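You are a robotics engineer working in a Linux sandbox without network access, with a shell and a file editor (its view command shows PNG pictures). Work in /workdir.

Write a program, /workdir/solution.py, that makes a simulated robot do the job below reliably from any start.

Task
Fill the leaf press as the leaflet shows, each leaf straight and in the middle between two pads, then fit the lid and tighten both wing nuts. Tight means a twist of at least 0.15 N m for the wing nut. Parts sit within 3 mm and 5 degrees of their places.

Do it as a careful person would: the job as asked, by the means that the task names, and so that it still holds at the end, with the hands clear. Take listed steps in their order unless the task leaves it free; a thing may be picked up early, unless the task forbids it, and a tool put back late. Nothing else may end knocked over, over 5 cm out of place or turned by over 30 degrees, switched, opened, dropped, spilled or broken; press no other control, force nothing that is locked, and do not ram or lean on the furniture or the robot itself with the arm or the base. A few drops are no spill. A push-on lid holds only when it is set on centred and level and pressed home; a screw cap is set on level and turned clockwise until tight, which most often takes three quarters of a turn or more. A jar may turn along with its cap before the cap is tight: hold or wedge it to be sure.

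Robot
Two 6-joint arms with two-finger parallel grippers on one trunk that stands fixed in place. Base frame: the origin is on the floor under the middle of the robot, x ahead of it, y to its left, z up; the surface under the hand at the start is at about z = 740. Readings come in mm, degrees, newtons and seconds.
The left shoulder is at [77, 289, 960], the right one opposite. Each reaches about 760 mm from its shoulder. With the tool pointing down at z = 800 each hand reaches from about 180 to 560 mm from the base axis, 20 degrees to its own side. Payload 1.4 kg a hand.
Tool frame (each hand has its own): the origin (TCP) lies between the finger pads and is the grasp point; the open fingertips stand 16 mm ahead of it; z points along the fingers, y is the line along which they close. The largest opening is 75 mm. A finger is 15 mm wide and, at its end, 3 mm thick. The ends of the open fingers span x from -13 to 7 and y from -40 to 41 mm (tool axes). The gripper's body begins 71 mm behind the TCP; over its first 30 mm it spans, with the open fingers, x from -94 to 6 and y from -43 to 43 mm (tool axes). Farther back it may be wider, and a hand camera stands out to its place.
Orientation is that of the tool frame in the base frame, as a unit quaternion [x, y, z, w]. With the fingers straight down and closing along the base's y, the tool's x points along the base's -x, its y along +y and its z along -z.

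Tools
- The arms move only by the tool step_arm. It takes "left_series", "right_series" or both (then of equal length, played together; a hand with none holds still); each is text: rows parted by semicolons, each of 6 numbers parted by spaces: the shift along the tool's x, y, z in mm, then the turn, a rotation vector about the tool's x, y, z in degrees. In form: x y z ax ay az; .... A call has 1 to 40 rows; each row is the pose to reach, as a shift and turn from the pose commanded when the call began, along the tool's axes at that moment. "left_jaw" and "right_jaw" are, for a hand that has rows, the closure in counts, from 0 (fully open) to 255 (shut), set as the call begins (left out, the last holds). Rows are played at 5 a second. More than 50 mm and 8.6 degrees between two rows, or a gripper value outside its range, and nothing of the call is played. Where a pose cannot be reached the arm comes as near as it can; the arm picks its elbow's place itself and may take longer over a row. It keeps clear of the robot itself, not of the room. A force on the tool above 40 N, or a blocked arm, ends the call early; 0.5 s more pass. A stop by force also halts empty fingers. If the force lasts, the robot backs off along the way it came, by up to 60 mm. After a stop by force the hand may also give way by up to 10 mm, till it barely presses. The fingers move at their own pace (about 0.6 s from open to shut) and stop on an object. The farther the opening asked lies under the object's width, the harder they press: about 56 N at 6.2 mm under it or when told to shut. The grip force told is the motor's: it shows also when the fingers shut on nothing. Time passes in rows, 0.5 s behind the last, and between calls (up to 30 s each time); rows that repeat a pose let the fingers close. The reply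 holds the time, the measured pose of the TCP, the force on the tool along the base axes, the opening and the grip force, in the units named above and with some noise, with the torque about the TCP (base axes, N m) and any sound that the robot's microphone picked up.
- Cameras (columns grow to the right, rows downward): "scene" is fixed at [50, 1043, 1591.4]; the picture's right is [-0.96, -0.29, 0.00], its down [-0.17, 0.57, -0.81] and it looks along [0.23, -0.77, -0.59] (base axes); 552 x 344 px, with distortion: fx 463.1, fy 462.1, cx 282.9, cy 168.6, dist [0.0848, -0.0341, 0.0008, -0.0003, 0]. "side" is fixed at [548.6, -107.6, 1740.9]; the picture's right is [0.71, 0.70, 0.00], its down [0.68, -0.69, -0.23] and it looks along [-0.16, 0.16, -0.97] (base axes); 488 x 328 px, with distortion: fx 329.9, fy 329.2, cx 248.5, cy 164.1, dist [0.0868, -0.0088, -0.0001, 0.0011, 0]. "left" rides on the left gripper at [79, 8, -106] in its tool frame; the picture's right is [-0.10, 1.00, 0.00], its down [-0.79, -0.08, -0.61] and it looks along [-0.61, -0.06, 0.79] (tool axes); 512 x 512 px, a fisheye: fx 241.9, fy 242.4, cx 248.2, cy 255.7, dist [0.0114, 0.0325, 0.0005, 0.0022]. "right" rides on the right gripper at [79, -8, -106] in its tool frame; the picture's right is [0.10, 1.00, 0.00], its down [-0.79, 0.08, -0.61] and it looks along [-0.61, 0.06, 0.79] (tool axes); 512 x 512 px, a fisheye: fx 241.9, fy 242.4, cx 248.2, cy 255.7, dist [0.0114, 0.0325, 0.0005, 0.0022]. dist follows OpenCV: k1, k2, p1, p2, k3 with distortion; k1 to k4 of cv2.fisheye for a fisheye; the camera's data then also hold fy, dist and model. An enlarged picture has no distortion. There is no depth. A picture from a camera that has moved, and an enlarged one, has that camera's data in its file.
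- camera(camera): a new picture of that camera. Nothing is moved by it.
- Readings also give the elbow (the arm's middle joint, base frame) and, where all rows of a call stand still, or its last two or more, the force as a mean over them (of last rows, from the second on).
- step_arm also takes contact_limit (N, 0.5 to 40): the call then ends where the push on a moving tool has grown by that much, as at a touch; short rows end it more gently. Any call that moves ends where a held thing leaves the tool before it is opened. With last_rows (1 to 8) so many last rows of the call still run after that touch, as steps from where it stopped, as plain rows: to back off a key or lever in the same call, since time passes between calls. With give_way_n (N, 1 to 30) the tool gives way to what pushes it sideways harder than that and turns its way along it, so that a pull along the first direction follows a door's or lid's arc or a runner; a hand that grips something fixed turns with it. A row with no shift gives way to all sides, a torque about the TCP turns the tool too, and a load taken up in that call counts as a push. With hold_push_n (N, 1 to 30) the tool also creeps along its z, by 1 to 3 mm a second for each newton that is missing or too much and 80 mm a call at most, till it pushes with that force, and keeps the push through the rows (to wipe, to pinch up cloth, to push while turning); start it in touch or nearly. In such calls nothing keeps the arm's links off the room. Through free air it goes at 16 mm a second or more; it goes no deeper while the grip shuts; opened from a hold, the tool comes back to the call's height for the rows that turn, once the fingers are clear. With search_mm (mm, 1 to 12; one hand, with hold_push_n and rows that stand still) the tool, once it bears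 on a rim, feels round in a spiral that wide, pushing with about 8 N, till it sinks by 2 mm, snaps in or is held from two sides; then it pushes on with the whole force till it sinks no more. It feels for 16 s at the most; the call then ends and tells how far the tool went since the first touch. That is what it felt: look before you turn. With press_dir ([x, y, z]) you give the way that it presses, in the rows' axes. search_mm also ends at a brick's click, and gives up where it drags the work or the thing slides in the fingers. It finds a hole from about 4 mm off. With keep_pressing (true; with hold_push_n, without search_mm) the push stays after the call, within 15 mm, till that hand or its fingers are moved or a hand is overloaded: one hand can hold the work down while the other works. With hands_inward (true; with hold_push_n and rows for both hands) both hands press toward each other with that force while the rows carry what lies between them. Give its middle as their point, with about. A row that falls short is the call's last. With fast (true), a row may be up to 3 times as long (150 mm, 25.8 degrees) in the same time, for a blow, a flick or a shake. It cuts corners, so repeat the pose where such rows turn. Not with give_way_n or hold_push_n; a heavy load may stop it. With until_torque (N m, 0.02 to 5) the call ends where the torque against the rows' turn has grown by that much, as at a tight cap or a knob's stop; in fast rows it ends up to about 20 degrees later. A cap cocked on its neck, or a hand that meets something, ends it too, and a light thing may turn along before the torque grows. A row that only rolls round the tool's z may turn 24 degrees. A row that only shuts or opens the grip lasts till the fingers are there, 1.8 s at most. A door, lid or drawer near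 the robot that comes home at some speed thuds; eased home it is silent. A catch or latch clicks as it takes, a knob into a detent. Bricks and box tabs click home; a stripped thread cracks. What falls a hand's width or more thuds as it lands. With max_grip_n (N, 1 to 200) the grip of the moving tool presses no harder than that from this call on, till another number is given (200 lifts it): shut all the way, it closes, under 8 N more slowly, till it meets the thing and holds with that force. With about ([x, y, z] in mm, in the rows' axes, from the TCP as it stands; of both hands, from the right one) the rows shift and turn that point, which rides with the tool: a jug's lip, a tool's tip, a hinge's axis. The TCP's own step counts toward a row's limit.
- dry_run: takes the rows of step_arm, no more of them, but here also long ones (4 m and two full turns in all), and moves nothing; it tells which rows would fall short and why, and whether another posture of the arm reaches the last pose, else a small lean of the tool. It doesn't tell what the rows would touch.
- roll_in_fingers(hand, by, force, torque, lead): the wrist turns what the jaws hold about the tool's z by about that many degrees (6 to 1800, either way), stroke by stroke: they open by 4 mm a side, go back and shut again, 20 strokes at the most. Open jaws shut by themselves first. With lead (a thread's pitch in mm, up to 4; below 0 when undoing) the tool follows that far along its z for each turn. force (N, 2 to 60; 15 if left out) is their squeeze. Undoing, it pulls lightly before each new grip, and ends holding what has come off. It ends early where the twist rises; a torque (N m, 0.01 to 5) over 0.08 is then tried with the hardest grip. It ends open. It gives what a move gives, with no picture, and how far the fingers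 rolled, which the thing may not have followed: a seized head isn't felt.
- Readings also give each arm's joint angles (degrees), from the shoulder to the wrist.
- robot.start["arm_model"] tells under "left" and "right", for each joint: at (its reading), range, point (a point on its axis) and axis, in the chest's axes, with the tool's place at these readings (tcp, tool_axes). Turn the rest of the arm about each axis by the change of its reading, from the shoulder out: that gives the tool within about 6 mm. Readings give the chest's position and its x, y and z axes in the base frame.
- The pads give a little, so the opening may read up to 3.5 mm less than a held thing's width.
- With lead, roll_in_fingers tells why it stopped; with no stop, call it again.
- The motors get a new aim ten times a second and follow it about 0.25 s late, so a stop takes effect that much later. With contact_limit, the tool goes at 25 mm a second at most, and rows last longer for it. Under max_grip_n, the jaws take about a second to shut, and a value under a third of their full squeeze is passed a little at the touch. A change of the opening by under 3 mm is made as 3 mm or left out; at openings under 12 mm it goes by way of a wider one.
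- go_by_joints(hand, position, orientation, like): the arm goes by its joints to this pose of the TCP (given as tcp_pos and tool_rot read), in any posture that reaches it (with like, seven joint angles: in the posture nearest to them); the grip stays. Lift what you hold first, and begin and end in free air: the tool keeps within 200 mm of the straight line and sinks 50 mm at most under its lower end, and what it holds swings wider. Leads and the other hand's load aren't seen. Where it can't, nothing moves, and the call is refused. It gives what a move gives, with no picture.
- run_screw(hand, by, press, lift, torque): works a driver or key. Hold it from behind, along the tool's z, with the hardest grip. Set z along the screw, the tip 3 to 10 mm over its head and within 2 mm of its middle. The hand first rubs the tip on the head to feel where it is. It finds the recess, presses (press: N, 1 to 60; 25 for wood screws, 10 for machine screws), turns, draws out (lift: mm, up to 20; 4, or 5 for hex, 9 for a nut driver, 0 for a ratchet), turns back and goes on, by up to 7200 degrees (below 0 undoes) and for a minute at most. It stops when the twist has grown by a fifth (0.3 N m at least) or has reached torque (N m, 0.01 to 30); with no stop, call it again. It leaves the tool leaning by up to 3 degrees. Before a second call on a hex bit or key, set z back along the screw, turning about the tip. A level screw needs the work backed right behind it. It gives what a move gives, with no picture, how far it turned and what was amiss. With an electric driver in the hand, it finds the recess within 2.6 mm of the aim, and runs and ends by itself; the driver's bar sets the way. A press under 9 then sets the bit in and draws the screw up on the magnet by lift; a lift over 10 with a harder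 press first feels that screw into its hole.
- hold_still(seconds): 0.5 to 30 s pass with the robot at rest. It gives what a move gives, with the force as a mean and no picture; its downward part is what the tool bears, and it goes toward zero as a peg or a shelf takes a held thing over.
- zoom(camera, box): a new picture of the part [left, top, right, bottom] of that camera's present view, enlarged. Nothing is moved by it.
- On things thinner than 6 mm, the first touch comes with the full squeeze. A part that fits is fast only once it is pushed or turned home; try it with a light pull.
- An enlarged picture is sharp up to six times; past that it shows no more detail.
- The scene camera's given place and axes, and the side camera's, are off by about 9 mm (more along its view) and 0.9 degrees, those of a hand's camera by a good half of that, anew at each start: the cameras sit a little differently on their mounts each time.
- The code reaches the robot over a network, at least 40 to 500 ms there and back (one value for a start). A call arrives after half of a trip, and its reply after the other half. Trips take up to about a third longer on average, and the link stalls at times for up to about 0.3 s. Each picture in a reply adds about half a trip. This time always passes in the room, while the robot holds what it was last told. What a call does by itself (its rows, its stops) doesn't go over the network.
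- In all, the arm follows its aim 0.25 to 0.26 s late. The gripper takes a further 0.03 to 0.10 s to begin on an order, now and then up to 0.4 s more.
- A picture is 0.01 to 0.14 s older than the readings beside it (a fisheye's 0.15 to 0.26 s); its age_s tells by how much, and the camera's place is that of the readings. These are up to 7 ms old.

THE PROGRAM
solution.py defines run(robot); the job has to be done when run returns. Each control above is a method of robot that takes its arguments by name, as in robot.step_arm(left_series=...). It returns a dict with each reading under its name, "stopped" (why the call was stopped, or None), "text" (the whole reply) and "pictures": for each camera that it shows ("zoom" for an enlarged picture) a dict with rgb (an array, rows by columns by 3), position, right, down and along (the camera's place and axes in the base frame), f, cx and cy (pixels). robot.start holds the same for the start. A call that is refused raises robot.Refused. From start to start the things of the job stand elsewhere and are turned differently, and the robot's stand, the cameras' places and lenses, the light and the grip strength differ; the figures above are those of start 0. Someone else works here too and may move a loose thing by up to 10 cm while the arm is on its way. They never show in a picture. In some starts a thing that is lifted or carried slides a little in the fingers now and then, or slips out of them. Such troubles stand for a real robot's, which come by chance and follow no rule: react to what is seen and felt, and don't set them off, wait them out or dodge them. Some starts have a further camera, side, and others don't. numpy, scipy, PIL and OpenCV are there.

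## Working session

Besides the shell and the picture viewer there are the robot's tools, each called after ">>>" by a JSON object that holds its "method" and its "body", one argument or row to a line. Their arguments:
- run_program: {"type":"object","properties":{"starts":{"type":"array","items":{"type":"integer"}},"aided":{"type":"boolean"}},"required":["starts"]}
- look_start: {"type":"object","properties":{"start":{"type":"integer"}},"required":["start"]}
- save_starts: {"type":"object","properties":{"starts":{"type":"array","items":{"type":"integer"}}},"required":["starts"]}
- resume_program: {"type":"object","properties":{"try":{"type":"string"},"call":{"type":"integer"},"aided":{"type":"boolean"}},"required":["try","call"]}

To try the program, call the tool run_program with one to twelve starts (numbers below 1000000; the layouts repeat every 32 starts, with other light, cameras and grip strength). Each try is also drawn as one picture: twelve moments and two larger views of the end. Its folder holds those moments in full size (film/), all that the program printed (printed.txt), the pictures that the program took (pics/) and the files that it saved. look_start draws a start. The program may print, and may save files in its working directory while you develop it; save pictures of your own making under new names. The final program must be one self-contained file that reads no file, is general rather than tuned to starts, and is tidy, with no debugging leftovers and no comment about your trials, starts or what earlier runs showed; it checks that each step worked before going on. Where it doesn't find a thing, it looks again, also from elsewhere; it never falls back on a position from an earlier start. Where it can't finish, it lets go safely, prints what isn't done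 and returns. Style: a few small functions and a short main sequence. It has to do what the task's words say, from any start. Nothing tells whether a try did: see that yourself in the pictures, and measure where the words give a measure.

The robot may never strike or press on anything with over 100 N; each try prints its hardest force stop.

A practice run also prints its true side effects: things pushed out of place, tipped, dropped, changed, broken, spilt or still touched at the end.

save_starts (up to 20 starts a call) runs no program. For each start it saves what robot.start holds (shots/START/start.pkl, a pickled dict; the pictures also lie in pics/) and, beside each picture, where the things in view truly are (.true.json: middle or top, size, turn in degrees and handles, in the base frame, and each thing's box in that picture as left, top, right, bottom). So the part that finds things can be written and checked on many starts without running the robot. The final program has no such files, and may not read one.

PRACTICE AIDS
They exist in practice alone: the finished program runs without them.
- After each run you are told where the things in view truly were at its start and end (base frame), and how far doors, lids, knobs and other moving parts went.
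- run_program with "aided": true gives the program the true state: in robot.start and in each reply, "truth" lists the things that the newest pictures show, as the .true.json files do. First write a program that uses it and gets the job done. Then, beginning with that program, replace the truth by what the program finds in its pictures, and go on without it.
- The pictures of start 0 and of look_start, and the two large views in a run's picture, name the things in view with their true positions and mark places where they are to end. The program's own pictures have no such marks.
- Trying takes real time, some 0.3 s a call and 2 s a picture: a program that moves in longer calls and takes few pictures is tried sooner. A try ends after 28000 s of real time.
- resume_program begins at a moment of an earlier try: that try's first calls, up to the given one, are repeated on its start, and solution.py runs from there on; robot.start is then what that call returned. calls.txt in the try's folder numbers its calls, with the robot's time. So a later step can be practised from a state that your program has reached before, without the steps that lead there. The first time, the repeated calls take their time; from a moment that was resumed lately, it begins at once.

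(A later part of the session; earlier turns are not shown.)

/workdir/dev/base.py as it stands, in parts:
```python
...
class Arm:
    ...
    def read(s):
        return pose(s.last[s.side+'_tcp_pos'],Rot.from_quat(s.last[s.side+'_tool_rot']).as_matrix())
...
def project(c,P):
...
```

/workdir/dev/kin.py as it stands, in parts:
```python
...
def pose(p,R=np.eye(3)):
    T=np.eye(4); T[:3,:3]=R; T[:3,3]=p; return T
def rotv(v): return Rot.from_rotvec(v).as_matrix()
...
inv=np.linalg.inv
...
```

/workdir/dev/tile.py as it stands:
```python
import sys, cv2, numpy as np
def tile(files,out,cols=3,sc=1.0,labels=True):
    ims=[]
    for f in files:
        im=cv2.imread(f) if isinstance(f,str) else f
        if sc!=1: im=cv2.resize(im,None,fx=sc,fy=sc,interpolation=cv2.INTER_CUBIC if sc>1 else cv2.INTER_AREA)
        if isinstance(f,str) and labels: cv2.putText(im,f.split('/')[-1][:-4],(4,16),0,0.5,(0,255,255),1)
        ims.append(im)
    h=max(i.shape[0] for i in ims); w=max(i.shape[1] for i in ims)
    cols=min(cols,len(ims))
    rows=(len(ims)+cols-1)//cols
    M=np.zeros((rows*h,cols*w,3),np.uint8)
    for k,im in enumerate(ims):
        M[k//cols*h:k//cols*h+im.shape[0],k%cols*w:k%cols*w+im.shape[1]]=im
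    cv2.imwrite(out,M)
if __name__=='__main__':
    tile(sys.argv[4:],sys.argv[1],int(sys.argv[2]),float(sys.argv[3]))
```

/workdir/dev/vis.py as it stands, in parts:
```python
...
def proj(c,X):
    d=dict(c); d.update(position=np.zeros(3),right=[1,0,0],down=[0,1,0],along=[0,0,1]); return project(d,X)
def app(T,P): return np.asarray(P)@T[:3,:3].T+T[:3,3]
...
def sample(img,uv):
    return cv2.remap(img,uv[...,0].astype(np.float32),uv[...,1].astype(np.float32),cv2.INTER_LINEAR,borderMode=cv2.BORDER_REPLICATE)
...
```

View /workdir/view/a.png

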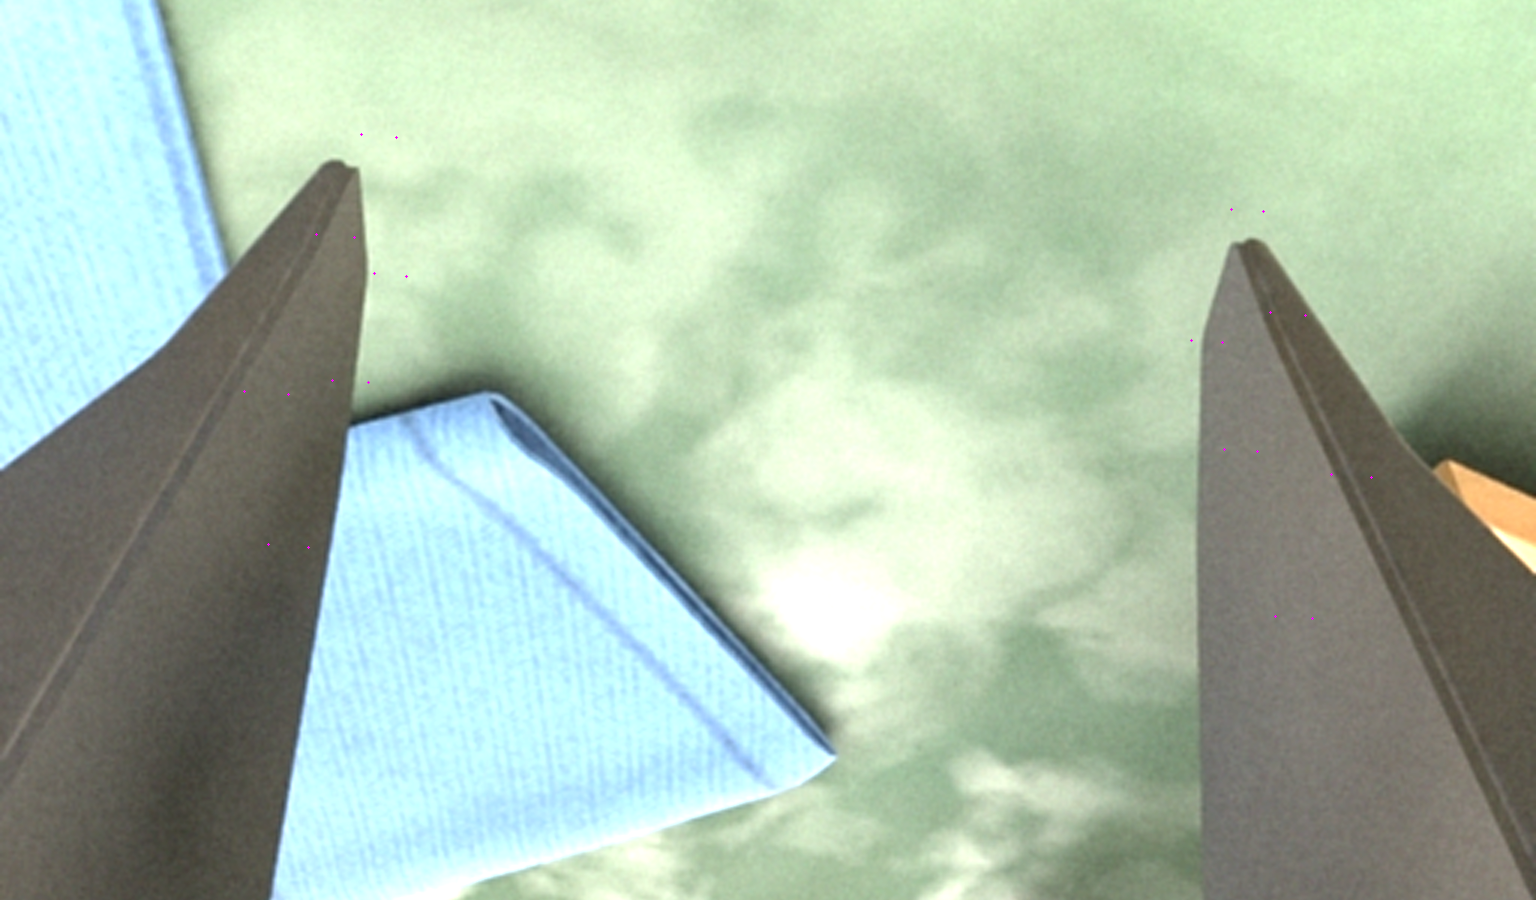

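```bash
cd /workdir; cat > dev/shapes2.py <<'E'
from vis import *
from tile import tile
from scipy.optimize import least_squares
log=pickle.load(open('runs/005_start0/log.pkl','rb'))
F=[l for l in log if l['tag']=='fingers']
def X0(s):
    r=np.array([-s*.0974,.9952,0]); a=np.array([-.609,-s*.0594,.791]); return pose([79.4,s*7.8,-106.3],Rot.from_matrix(np.array([r,np.cross(a,r),a]).T).as_matrix())
# inner: (x,z) ; outer: (dy,z) at x=6.5
inner=np.array([[6,16],[-6,16],[-10,9],[-20,-3],[-40,-25]],float); outer=np.array([[3,16],[5,5],[8,-10],[14,-25],[22,-45]],float)
def outline(inner,outer,w,s):
    A=np.c_[inner[:,0],0*inner[:,0]+w/2,inner[:,1]]; B=np.c_[0*outer[:,0]+6.5,outer[:,0]+w/2,outer[:,1]]
    return A*[1,s,1],B*[1,s,1]
def rays(c,uv): return np.c_[(uv[:,0]-c['cx'])/c['f'],(uv[:,1]-c['cy'])/c['f'],np.ones(len(uv))]
tips=[]
for l in F:
    c=l['zoom']; g=cv2.resize(c['rgb'],None,fx=4,fy=4,interpolation=cv2.INTER_CUBIC).astype(float)
    m=((g[...,1]<98)&(g[...,1]-g[...,0]<12)).astype(np.uint8); m=cv2.morphologyEx(m,cv2.MORPH_OPEN,np.ones((5,5)))
    cs=[k[:,0] for k in cv2.findContours(m,cv2.RETR_EXTERNAL,cv2.CHAIN_APPROX_NONE)[0] if cv2.contourArea(k)>50000]
    cs.sort(key=lambda k:k[:,0].mean()); l['cs']=[(k+.5)/4-.5 for k in cs]
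    t=[]
    for k in l['cs']:
        top=k[k[:,1]<k[:,1].min()+2.0]; t.append([top[:,0].mean(),k[:,1].min()])
    l['tips']=np.array(t); print(l['width'],np.round(t,1).tolist())
G=[l for l in F if len(l['tips'])==2]
def f(x):
    X=X0(-1)@pose([0,0,0],rotv([0,0,x[4]/57.3])); X[:3,3]+=x[:3]
    return np.concatenate([(proj(l['zoom'],app(inv(X),[[6,s*(l['width']/2+x[3]),16] for s in(-1,1)]))-l['tips']).ravel() for l in G])
r=least_squares(f,np.zeros(5)); print(np.round(r.x,2),np.round(r.fun,1))
X=X0(-1)@pose([0,0,0],rotv([0,0,r.x[4]/57.3])); X[:3,3]+=r.x[:3]
for l in G[:1]+G[2:3]:
  for s,k in zip((-1,1),l['cs']):
    d=rays(l['zoom'],k)@X[:3,:3].T; o=X[:3,3]; w=l['width']/2
    i0=np.argmin(k[:,1]); k=np.roll(k,-i0,0); d=np.roll(d,-i0,0)
    n=len(k); fw=np.arange(0,900,45); bw=n-1-fw
    inn,out=(bw,fw) if s<0 else (fw,bw)
    P=o+d[inn]*((s*w-o[1])/d[inn,1])[:,None]; Q=o+d[out]*((6-o[0])/d[out,0])[:,None]
    print('inner',np.round(P[:,[0,2]],1).tolist()); print('outer',np.round(np.c_[abs(Q[:,1])-w,Q[:,2]],1).tolist())
E
python3 dev/shapes2.py
```

```text
74.9 [[110.9, 186.4], [415.8, 212.6]]
56.0 [[151.7, 193.6], [382.5, 213.4]]
39.9 [[184.3, 196.9]]
16.1 [[232.6, 205.9]]
3.8 [[256.4, 207.9], [489.8, 260.1]]
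0.0 [[270.4, 208.6], [493.7, 255.1]]
74.9 [[116.1, 195.6], [418.6, 221.6]]
[ 232.7   -60.02 -357.88  120.34   -2.39] [ 50.8   4.7  36.9  14.8  21.7   2.5  64.4  16.9 -56.4  -3.5 -65.9 -27.8
 -68.5  -4.  -71.5 -23.   50.4   4.6  36.9  14.7]
inner [[377.3, -565.7], [382.9, -572.4], [386.3, -572.7], [389.7, -572.9], [393.1, -572.8], [395.4, -571.1], [397.7, -569.5], [400.0, -567.8], [403.9, -568.9], [411.0, -578.7], [418.7, -590.4], [426.4, -600.8], [434.0, -611.6], [449.5, -630.4], [470.0, -654.3], [489.5, -673.0], [513.4, -697.1], [537.0, -720.9], [558.8, -742.2], [591.9, -771.3]]
outer [[173.3, 12.7], [178.0, -7.2], [181.4, -28.9], [184.6, -48.0], [186.5, -62.6], [189.3, -79.3], [191.8, -94.8], [195.3, -108.0], [199.6, -118.8], [204.2, -129.9], [208.4, -141.2], [212.5, -151.1], [212.5, -161.7], [207.5, -173.5], [202.7, -184.9], [198.1, -195.8], [193.7, -206.2], [189.5, -216.2], [185.4, -225.9], [181.5, -235.1]]
inner [[141.0, -184.1], [129.5, -176.0], [121.3, -177.2], [112.6, -177.9], [106.7, -182.7], [102.3, -189.2], [97.9, -195.5], [93.3, -201.4], [88.6, -207.2], [84.8, -213.8], [81.0, -220.2], [77.3, -226.5], [73.6, -232.7], [70.4, -239.1], [65.7, -244.2], [62.6, -250.5], [59.6, -256.5], [58.0, -261.9], [52.6, -264.6], [46.7, -258.2]]
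outer [[83.3, 36.9], [91.7, 23.4], [95.9, 3.0], [100.0, -16.3], [103.9, -34.1], [107.6, -51.5], [114.3, -59.6], [119.6, -52.0], [130.7, -43.7], [141.6, -33.1], [149.0, -26.3], [153.1, -22.6], [156.9, -28.9], [166.1, -21.3], [172.0, -26.9], [165.3, -46.4], [159.1, -64.7], [153.1, -82.1], [146.4, -92.7], [137.3, -87.3]]
inner [[-4845.6, 7739.0], [-1265.1, 1995.5], [-1207.8, 1799.5], [-1157.4, 1627.5], [-1190.4, 1580.2], [-1223.0, 1533.5], [-1227.6, 1453.3], [-1232.0, 1377.0], [-1262.5, 1334.0], [-1266.0, 1262.6], [-1269.3, 1194.4], [-1324.5, 1181.2], [-1353.3, 1141.2], [-1328.4, 1052.7], [-1369.0, 1050.3], [-1543.0, 1138.3], [-1604.2, 1123.8], [-1599.8, 1056.0], [-1730.7, 1093.8], [-1622.8, 952.2]]
outer [[62.3, 22.6], [67.8, 0.6], [71.5, -21.1], [74.6, -41.4], [77.6, -60.5], [80.6, -78.5], [84.3, -95.8], [90.7, -112.5], [97.1, -126.8], [100.5, -137.2], [105.1, -150.7], [110.6, -164.0], [115.5, -176.3], [119.7, -187.7], [124.0, -198.7], [128.2, -209.2], [132.3, -219.5], [136.0, -229.3], [139.4, -238.5], [142.4, -247.3]]
inner [[227.2, -341.5], [223.5, -339.7], [222.2, -339.6], [218.0, -336.7], [214.3, -333.4], [208.5, -328.8], [202.4, -326.0], [195.7, -322.4], [187.0, -318.1], [179.5, -314.7], [173.6, -313.2], [166.6, -310.9], [169.3, -318.9], [165.0, -319.8], [156.5, -317.6], [153.1, -317.8], [153.8, -323.8], [155.9, -327.4], [161.9, -334.8], [167.6, -338.5]]
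outer [[182.0, -21.8], [189.1, -25.9], [199.7, -23.9], [202.4, -34.2], [196.2, -52.6], [190.1, -70.7], [183.9, -86.2], [174.6, -80.7], [165.3, -74.7], [158.6, -81.7], [158.5, -97.4], [144.6, -111.7], [131.1, -125.6], [117.7, -139.3], [105.0, -152.0], [93.1, -164.4], [82.0, -175.8], [71.3, -186.8], [68.6, -194.4], [76.9, -197.4]]
```

```bash
cd /workdir; python3 - <<'E'
import re
s=open('dev/shapes2.py').read()
s=s.replace("m=((g[...,1]<98)&(g[...,1]-g[...,0]<12)).astype(np.uint8); m=cv2.morphologyEx(m,cv2.MORPH_OPEN,np.ones((5,5)))","m=((g[...,1]<98)&(g[...,1]-g[...,0]<14)).astype(np.uint8); m[1300:]=0; m[:,1870:]=0; m=cv2.morphologyEx(m,cv2.MORPH_OPEN,np.ones((5,5)))")
s=s.replace(">50000]",">25000]").replace("G=[l for l in F if len(l['tips'])==2]","G=[l for l in F if len(l['tips'])==2 and l['tips'][1,1]<240]")
s=s.replace("np.arange(0,900,45)","np.arange(0,460,25)")
open('dev/shapes2.py','w').write(s)
E
python3 dev/shapes2.py
```

```text
74.9 [[110.9, 186.4], [415.8, 212.6]]
56.0 [[151.7, 193.6], [382.5, 213.4]]
39.9 [[184.3, 196.9], [351.1, 211.1]]
16.1 [[232.6, 205.9], [306.9, 211.9], [464.2, 273.9]]
3.8 [[256.4, 207.9], [283.9, 210.1]]
0.0 [[270.4, 208.6], [465.8, 271.4]]
74.9 [[116.1, 195.6], [418.6, 221.6]]
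[-0.94  2.46  6.38  1.65 -0.15] [ 0.1  0.1 -0.1 -0.  -0.1 -0.   0.1  0.1  0.2  0.1  0.   0.2 -0.2 -0.2
 -0.1 -0.1  0.  -0.   0.1 -0. ]
inner [[9.8, 9.9], [6.1, 15.0], [3.5, 16.9], [1.5, 17.1], [-0.4, 17.0], [-2.3, 16.9], [-4.2, 16.9], [-6.0, 16.6], [-7.2, 15.3], [-8.3, 14.1], [-9.5, 12.9], [-10.6, 11.6], [-11.9, 10.6], [-13.2, 9.6], [-16.0, 11.0], [-19.5, 15.3], [-22.7, 19.9], [-26.3, 25.8], [-31.3, 32.8]]
outer [[1.9, 16.0], [2.7, 13.6], [3.2, 10.7], [3.8, 7.8], [4.3, 5.2], [4.8, 2.5], [5.5, 0.6], [5.5, -0.9], [5.8, -3.2], [6.2, -5.5], [6.6, -7.8], [7.1, -10.0], [7.6, -11.8], [8.2, -13.5], [9.0, -15.0], [9.6, -16.5], [10.3, -18.1], [11.0, -19.6], [11.5, -21.0]]
inner [[8.7, 11.7], [5.7, 15.0], [3.7, 15.0], [1.6, 15.1], [-0.4, 15.1], [-2.4, 15.0], [-4.3, 14.7], [-5.6, 13.6], [-6.8, 12.4], [-7.9, 11.1], [-9.1, 9.9], [-10.1, 8.5], [-11.5, 7.5], [-12.6, 6.3], [-13.7, 4.9], [-14.8, 3.8], [-15.8, 2.4], [-16.8, 1.1], [-17.9, -0.2]]
outer [[1.7, 16.0], [3.1, 14.9], [3.6, 12.2], [4.1, 9.5], [4.5, 6.8], [5.0, 4.3], [5.4, 1.8], [5.9, -0.4], [6.3, -2.8], [6.7, -5.0], [7.3, -7.0], [8.7, -6.4], [8.2, -8.2], [7.5, -10.4], [6.9, -12.6], [6.3, -14.7], [5.7, -16.7], [5.1, -18.7], [4.5, -20.6]]
inner [[13.8, 3.5], [6.6, 14.2], [3.4, 16.7], [1.8, 16.3], [-0.2, 16.3], [-2.2, 16.3], [-4.7, 16.9], [-6.0, 15.9], [-7.3, 14.8], [-8.7, 13.8], [-9.6, 12.3], [-11.0, 11.2], [-12.7, 10.7], [-14.0, 9.7], [-16.2, 9.7], [-21.4, 13.9], [-32.7, 25.5], [-42.6, 34.3], [-52.4, 42.8]]
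outer [[1.8, 16.0], [2.8, 13.6], [3.3, 10.6], [3.9, 7.7], [4.5, 5.0], [4.9, 2.3], [5.4, -0.4], [5.9, -2.9], [6.4, -5.3], [6.8, -7.7], [7.3, -10.0], [8.0, -12.2], [9.1, -13.1], [10.1, -13.8], [10.9, -14.6], [12.0, -14.9], [13.0, -15.6], [14.1, -16.3], [15.0, -17.2]]
inner [[10.6, 8.7], [6.5, 13.8], [4.4, 14.0], [2.5, 13.9], [0.6, 13.7], [-1.6, 13.9], [-3.3, 13.5], [-4.6, 12.5], [-5.7, 11.1], [-6.8, 9.8], [-8.2, 8.8], [-9.2, 7.5], [-10.3, 6.2], [-11.4, 4.9], [-12.5, 3.7], [-13.8, 2.6], [-14.8, 1.4], [-15.9, 0.1], [-16.7, -1.4]]
outer [[1.8, 16.1], [3.1, 14.6], [3.6, 11.8], [4.1, 9.1], [4.6, 6.4], [5.0, 3.9], [5.5, 1.4], [5.9, -1.0], [6.3, -3.4], [6.8, -5.6], [7.1, -7.8], [7.5, -10.0], [8.2, -12.0], [9.1, -14.0], [9.8, -15.9], [10.6, -17.7], [11.4, -19.4], [12.5, -19.8], [14.0, -18.1]]
```

```bash
cd /workdir; cat > dev/col1.py <<'E'
from vis import *
from tile import tile
ims=[]
for i in range(32):
    s=pickle.load(open(f'shots/{i}/start.pkl','rb')); o=[]
    for side in('left','right'):
        c=s['pictures'][side]; g=np.mgrid[250:600:5,-250:400:5].reshape(2,-1).T
        uv=project(c,np.c_[g,0*g[:,0]+740]); v=sample(c['rgb'],uv.reshape(70,-1,2)).reshape(-1,3).astype(float)
        m=(v[:,1]>v[:,0]+6)&(v[:,1]>v[:,2]+6); v=v[m]
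        o.append(f"{np.median(v[:,0]/v[:,1]):.2f} {np.median(v[:,2]/v[:,1]):.2f} G{np.median(v[:,1]):.0f} ({np.percentile(v[:,1],2):.0f}-{np.percentile(v[:,1],98):.0f})")
    print(i,o)
    ims.append(s['pictures']['left']['rgb'][40:360,:,::-1])
tile(ims[:16],'view/a.png',4,.8); tile(ims[16:],'view/b.png',4,.8)
E
python3 dev/col1.py
```

```text
0 ['0.87 0.82 G142 (91-203)', '0.89 0.81 G146 (86-231)']
1 ['0.77 0.88 G96 (63-121)', '0.82 0.89 G118 (74-173)']
2 ['0.77 0.92 G123 (88-139)', '0.78 0.92 G150 (89-183)']
3 ['0.83 0.87 G160 (105-188)', '0.81 0.87 G155 (83-185)']
4 ['0.83 0.86 G142 (88-188)', '0.82 0.86 G161 (101-210)']
5 ['0.91 0.81 G169 (123-208)', '0.87 0.85 G149 (95-182)']
6 ['0.83 0.83 G139 (82-179)', '0.82 0.84 G134 (73-177)']
7 ['0.84 0.85 G136 (82-183)', '0.85 0.85 G163 (98-208)']
8 ['0.91 0.82 G196 (133-218)', '0.93 0.80 G167 (126-204)']
9 ['0.82 0.89 G119 (80-141)', '0.82 0.87 G140 (90-163)']
10 ['0.85 0.85 G156 (96-220)', '0.86 0.84 G143 (89-194)']
11 ['0.88 0.85 G134 (83-202)', '0.83 0.88 G150 (87-210)']
12 ['0.81 0.87 G147 (72-216)', '0.81 0.87 G143 (65-185)']
13 ['0.87 0.85 G164 (117-179)', '0.84 0.87 G166 (103-186)']
14 ['0.73 0.93 G142 (94-203)', '0.79 0.91 G152 (76-218)']
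15 ['0.83 0.86 G121 (61-172)', '0.88 0.82 G123 (74-171)']
16 ['0.84 0.80 G138 (74-193)', '0.82 0.85 G153 (73-221)']
17 ['0.86 0.82 G155 (103-202)', '0.88 0.81 G142 (92-188)']
18 ['0.86 0.85 G132 (84-178)', '0.89 0.83 G154 (89-218)']
19 ['0.83 0.88 G145 (86-168)', '0.73 0.92 G152 (95-178)']
20 ['0.87 0.83 G152 (87-207)', '0.87 0.81 G140 (80-183)']
21 ['0.84 0.87 G136 (84-167)', '0.84 0.88 G127 (75-155)']
22 ['0.79 0.89 G166 (87-213)', '0.86 0.86 G167 (99-185)']
23 ['0.83 0.81 G149 (80-196)', '0.86 0.80 G160 (92-191)']
24 ['0.82 0.81 G100 (52-153)', '0.87 0.82 G138 (76-195)']
25 ['0.79 0.92 G144 (95-163)', '0.82 0.87 G152 (87-195)']
26 ['0.88 0.86 G164 (110-188)', '0.93 0.82 G202 (138-228)']
27 ['0.84 0.81 G151 (89-204)', '0.84 0.82 G121 (65-174)']
28 ['0.81 0.85 G164 (96-195)', '0.85 0.85 G123 (80-156)']
29 ['0.83 0.90 G174 (102-197)', '0.85 0.88 G174 (104-223)']
30 ['0.86 0.84 G133 (79-149)', '0.83 0.85 G152 (83-204)']
31 ['0.81 0.84 G149 (89-253)', '0.87 0.81 G147 (81-199)']
```

View /workdir/view/b.png

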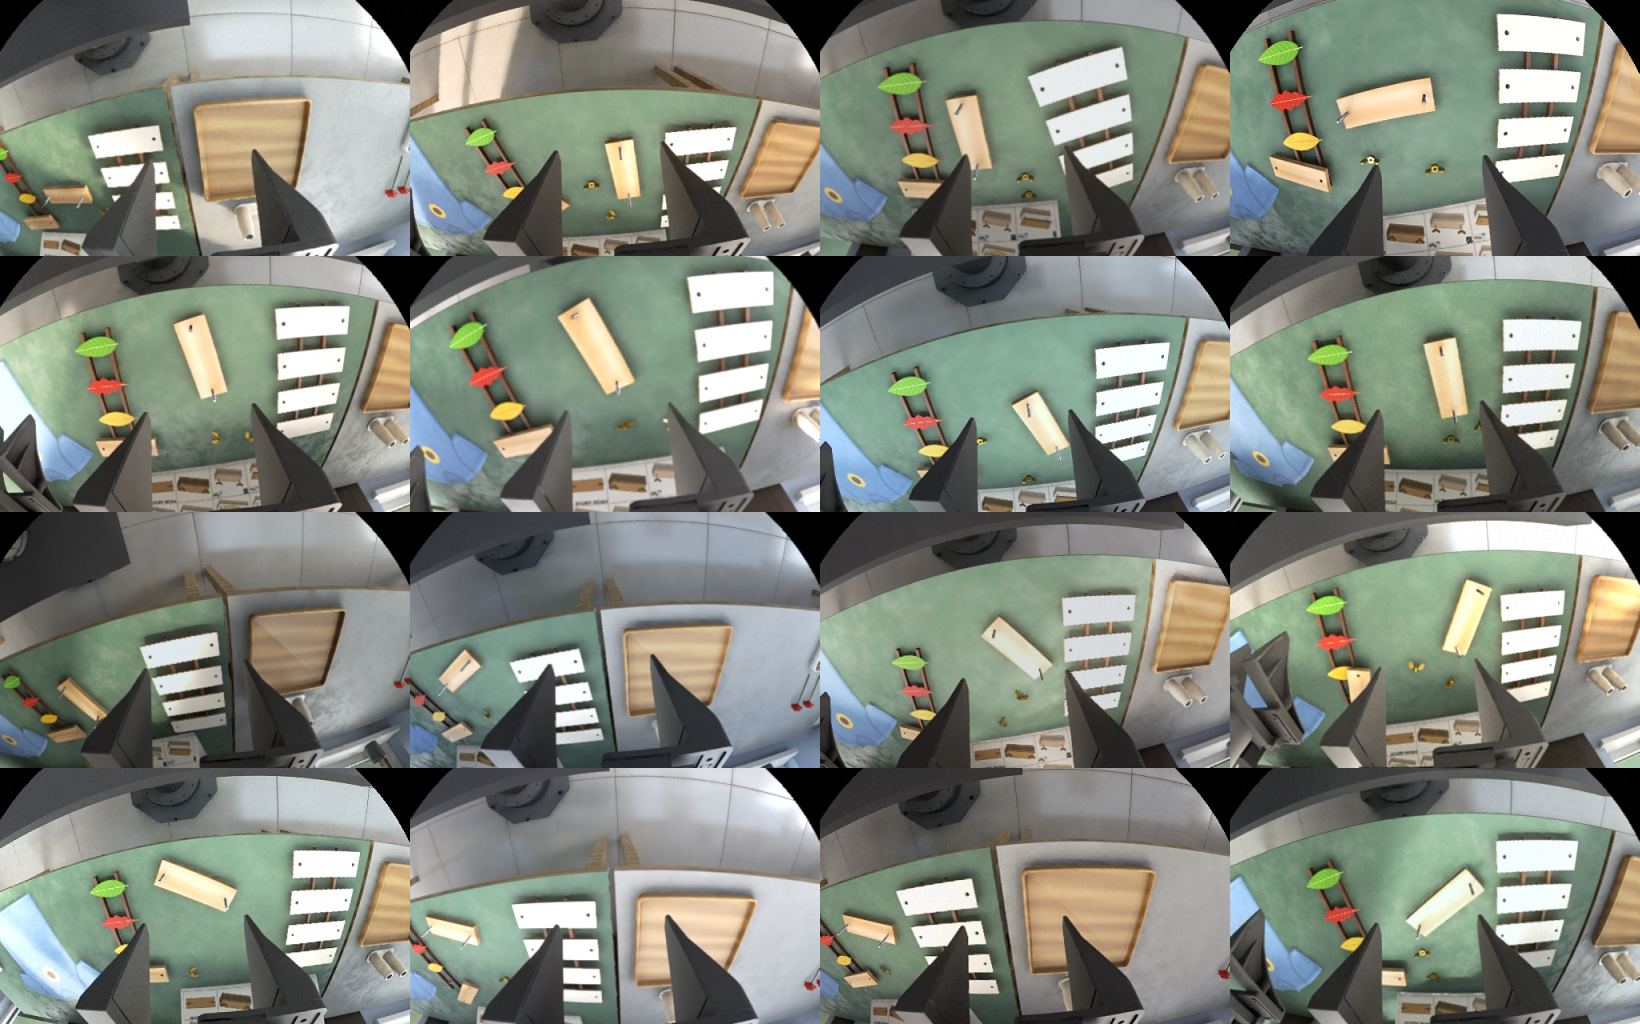

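```bash
cd /workdir; mkdir -p src; cat > src/a_geometry.py <<'E'
"""Fills a leaf press with pads and leaves, fits the lid and tightens both wing nuts.

Lengths are in mm and angles in degrees unless a name says otherwise. Poses are 4 x 4 matrices.
The arms' readings are only roughly true, so every grasp and every placing is measured with the
hand's camera, by fitting the known outline of the part to an enlarged picture.
"""
import cv2
import numpy as np
from numpy.linalg import inv, norm
from scipy.optimize import least_squares
from scipy.spatial.transform import Rotation

TABLE = 740.0
UP = np.array([0.0, 0.0, 1.0])


class Trouble(Exception):
    """A step did not work out."""


# ---------------------------------------------------------------- geometry

def shift(x=0.0, y=0.0, z=0.0):
    T = np.eye(4)
    T[:3, 3] = x, y, z
    return T


def turn(x=0.0, y=0.0, z=0.0):
    """A turn given as a rotation vector."""
    T = np.eye(4)
    T[:3, :3] = cv2.Rodrigues(np.radians([x, y, z]))[0]
    return T


def from_six(v):
    return shift(*v[:3]) @ turn(*v[3:])


def to_six(T):
    return np.r_[T[:3, 3], Rotation.from_matrix(T[:3, :3]).as_rotvec(degrees=True)]


def carry(T, points):
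    return np.asarray(points, float) @ T[:3, :3].T + T[:3, 3]


def level(x, y, z, yaw):
    return shift(x, y, z) @ turn(z=yaw)


def yaw_of(T):
    return np.degrees(np.arctan2(T[1, 0], T[0, 0]))


def tilt_of(T):
    return np.degrees(np.arccos(np.clip(T[2, 2], -1, 1)))


def wrap(angle, period=360):
    return (angle + period / 2) % period - period / 2


def apart(A, B):
    """Level distance between two poses."""
    return norm(A[:2, 3] - B[:2, 3])


def between(A, B, share):
    v = to_six(inv(A) @ B)
    return A @ from_six(v * share)


def box(x, y, low, high):
    return np.array([[i * x, j * y, z] for i in (-1, 1) for j in (-1, 1) for z in (low, high)], float)


def circle(x, radius, z, count=20):
    a = np.linspace(0, 2 * np.pi, count, endpoint=False)
    return np.c_[x + radius * np.cos(a), radius * np.sin(a), np.full(count, z)]


def cylinder(x, radius, low, high):
    return np.r_[circle(x, radius, low), circle(x, radius, high)]


def rectangle(x, y, z):
    return np.array([[x, y, z], [-x, y, z], [-x, -y, z], [x, -y, z]], float)

E
cat > dev/fit0.py <<'E'
exec(open('/workdir/src/a_geometry.py').read())
import pickle,sys
sys.path.insert(0,'/workdir/dev')
from tile import tile
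def X0(s):
    r=np.array([-s*.0974,.9952,0]); a=np.array([-.609,-s*.0594,.791]); T=shift(79.4,s*7.8,-106.3); T[:3,:3]=Rotation.from_matrix(np.array([r,np.cross(a,r),a]).T).as_matrix(); return T
def pix(c,X): return X[...,:2]/X[...,2:]*c['f']+[c['cx'],c['cy']]
def sample(img,uv): return cv2.remap(img,uv[...,0].astype(np.float32),uv[...,1].astype(np.float32),cv2.INTER_LINEAR,borderMode=cv2.BORDER_REPLICATE)
def hullring(c,T,P):
    i=cv2.convexHull(pix(c,carry(T,P)).astype(np.float32),returnPoints=False)[:,0]; return i
log=pickle.load(open('runs/005_start0/log.pkl','rb'))
def contour(ink,thr):
    g=cv2.resize(ink,None,fx=3,fy=3,interpolation=cv2.INTER_CUBIC)
    cs=cv2.findContours((g>thr).astype(np.uint8),cv2.RETR_EXTERNAL,cv2.CHAIN_APPROX_NONE)[0]
    k=max(cs,key=cv2.contourArea)[:,0]; return (k+.5)/3-.5
E
cat > dev/nut1.py <<'E'
exec(open('dev/fit0.py').read())
N=[l for l in log if l['tag'] in('nut_up','nut_side')]; N=[N[i] for i in(0,1,5,6,7,8)]
g0=np.array([7.5,8,1.6, 6,2, 18.5,8.5, 19.5,11, 19.5,17, 17.5,20, 13,19, 5.5,8])
def parts(g):
    w=np.array([[x,s*g[2],z] for x,z in g[3:].reshape(-1,2) for s in(-1,1)])
    a=np.linspace(0,2*np.pi,48,endpoint=False)
    return [np.array([[g[0]*np.cos(t),g[0]*np.sin(t),z] for t in a for z in(0,g[1])]),w,w*[-1,1,1]]
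def sdf(c,T,g,pts):
    D=[]
    for P in parts(g):
        uv=pix(c,carry(T,P)); h=uv[cv2.convexHull(uv.astype(np.float32),returnPoints=False)[:,0]]
        e=np.roll(h,-1,0)-h; n=e[:,::-1]*[1,-1]/norm(e,axis=1)[:,None]
        D.append(((pts[:,None]-h)*n).sum(2).max(1))
    return np.min(D,0)
for l in N:
    c=l['zoom']; rgb=cv2.GaussianBlur(c['rgb'].astype(np.float32),(0,0),.8); ink=(rgb[...,0]-rgb[...,2])/(rgb.max(2)+20)
    l['k']=contour(ink,.3); l['k']=l['k'][::len(l['k'])//150]
    l['C']=l['read']@turn(z=4.2)@turn(x=-1,y=-1.7)@X0(1)
    best=None
    for flip in((0,) if l['tag']=='nut_up' else (0,180)):
        T=level(418,127,740,-93) if l['tag']=='nut_up' else level(477,35,746,-25+flip)@turn(x=116)@shift(z=-10)
        T=inv(l['C'])@T; d=l['k'].mean(0)-pix(c,carry(T,[0,0,9])); T=shift(*(d*T[2,3]/c['f']),0)@T
        r=least_squares(lambda x:sdf(c,T@from_six(x),g0,l['k']),np.zeros(6))
        if best is None or r.cost<best[0]: best=(r.cost,T@from_six(r.x))
    l['T']=best[1]; print(best[0])
def f(x):
    g=g0+x[:len(g0)]; p=x[len(g0):].reshape(-1,6)
    return np.r_[np.concatenate([sdf(l['zoom'],l['T']@from_six(v),g,l['k']) for l,v in zip(N,p)]),x[:len(g0)]*.5,(g[3::2].max()-19.5)*30,[(carry(l['C']@l['T']@from_six(v),[0,0,0])[2]*0) for l,v in zip(N,p)]]
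r=least_squares(f,np.zeros(len(g0)+6*len(N)),loss='soft_l1',max_nfev=40); g=g0+r.x[:len(g0)]; print(np.round(g,2),np.median(abs(r.fun)))
ims=[]
for l,v in zip(N,r.x[len(g0):].reshape(-1,6)):
    T=l['T']@from_six(v); W=l['C']@T; print(np.round(W[:3,3],1),round(tilt_of(W),1),round(yaw_of(W),1), np.round(min(carry(W,P)[:,2].min() for P in parts(g)),1))
    im=l['zoom']['rgb'][:,:,::-1].copy()
    for P in parts(g):
        uv=pix(l['zoom'],carry(T,P)); cv2.polylines(im,[np.round(cv2.convexHull(uv.astype(np.float32))*16).astype(np.int32)],True,(255,0,255),1,cv2.LINE_AA,4)
    ims.append(im)
tile(ims,'view/a.png',3)
E
time python3 dev/nut1.py
```

```text
397.8823487151703
284.20843910317507
346.0452528033389
268.75036667953435
548.48046596772
434.25544752277267
[ 7.54  8.51  1.35  5.9   2.2  17.35  7.79 18.29  9.2  19.5  17.16 17.54
 20.18 11.3  20.19  5.22  8.14] 0.3475845408334195
[426.7 127.  736.3] 3.4 -93.6 735.8
[426.6 129.  733.3] 3.3 -93.4 732.9
[491.8  37.1 750.4] 116.7 -25.4 738.7
[487.   31.9 753. ] 114.1 -25.2 742.3
[480.8  29.2 751.3] 113.1 -25.7 741.1
[492.3  30.7 752.4] 114.8 -25.5 741.6
real	0m4.385s
user	0m6.133s
sys	0m0.159s
```

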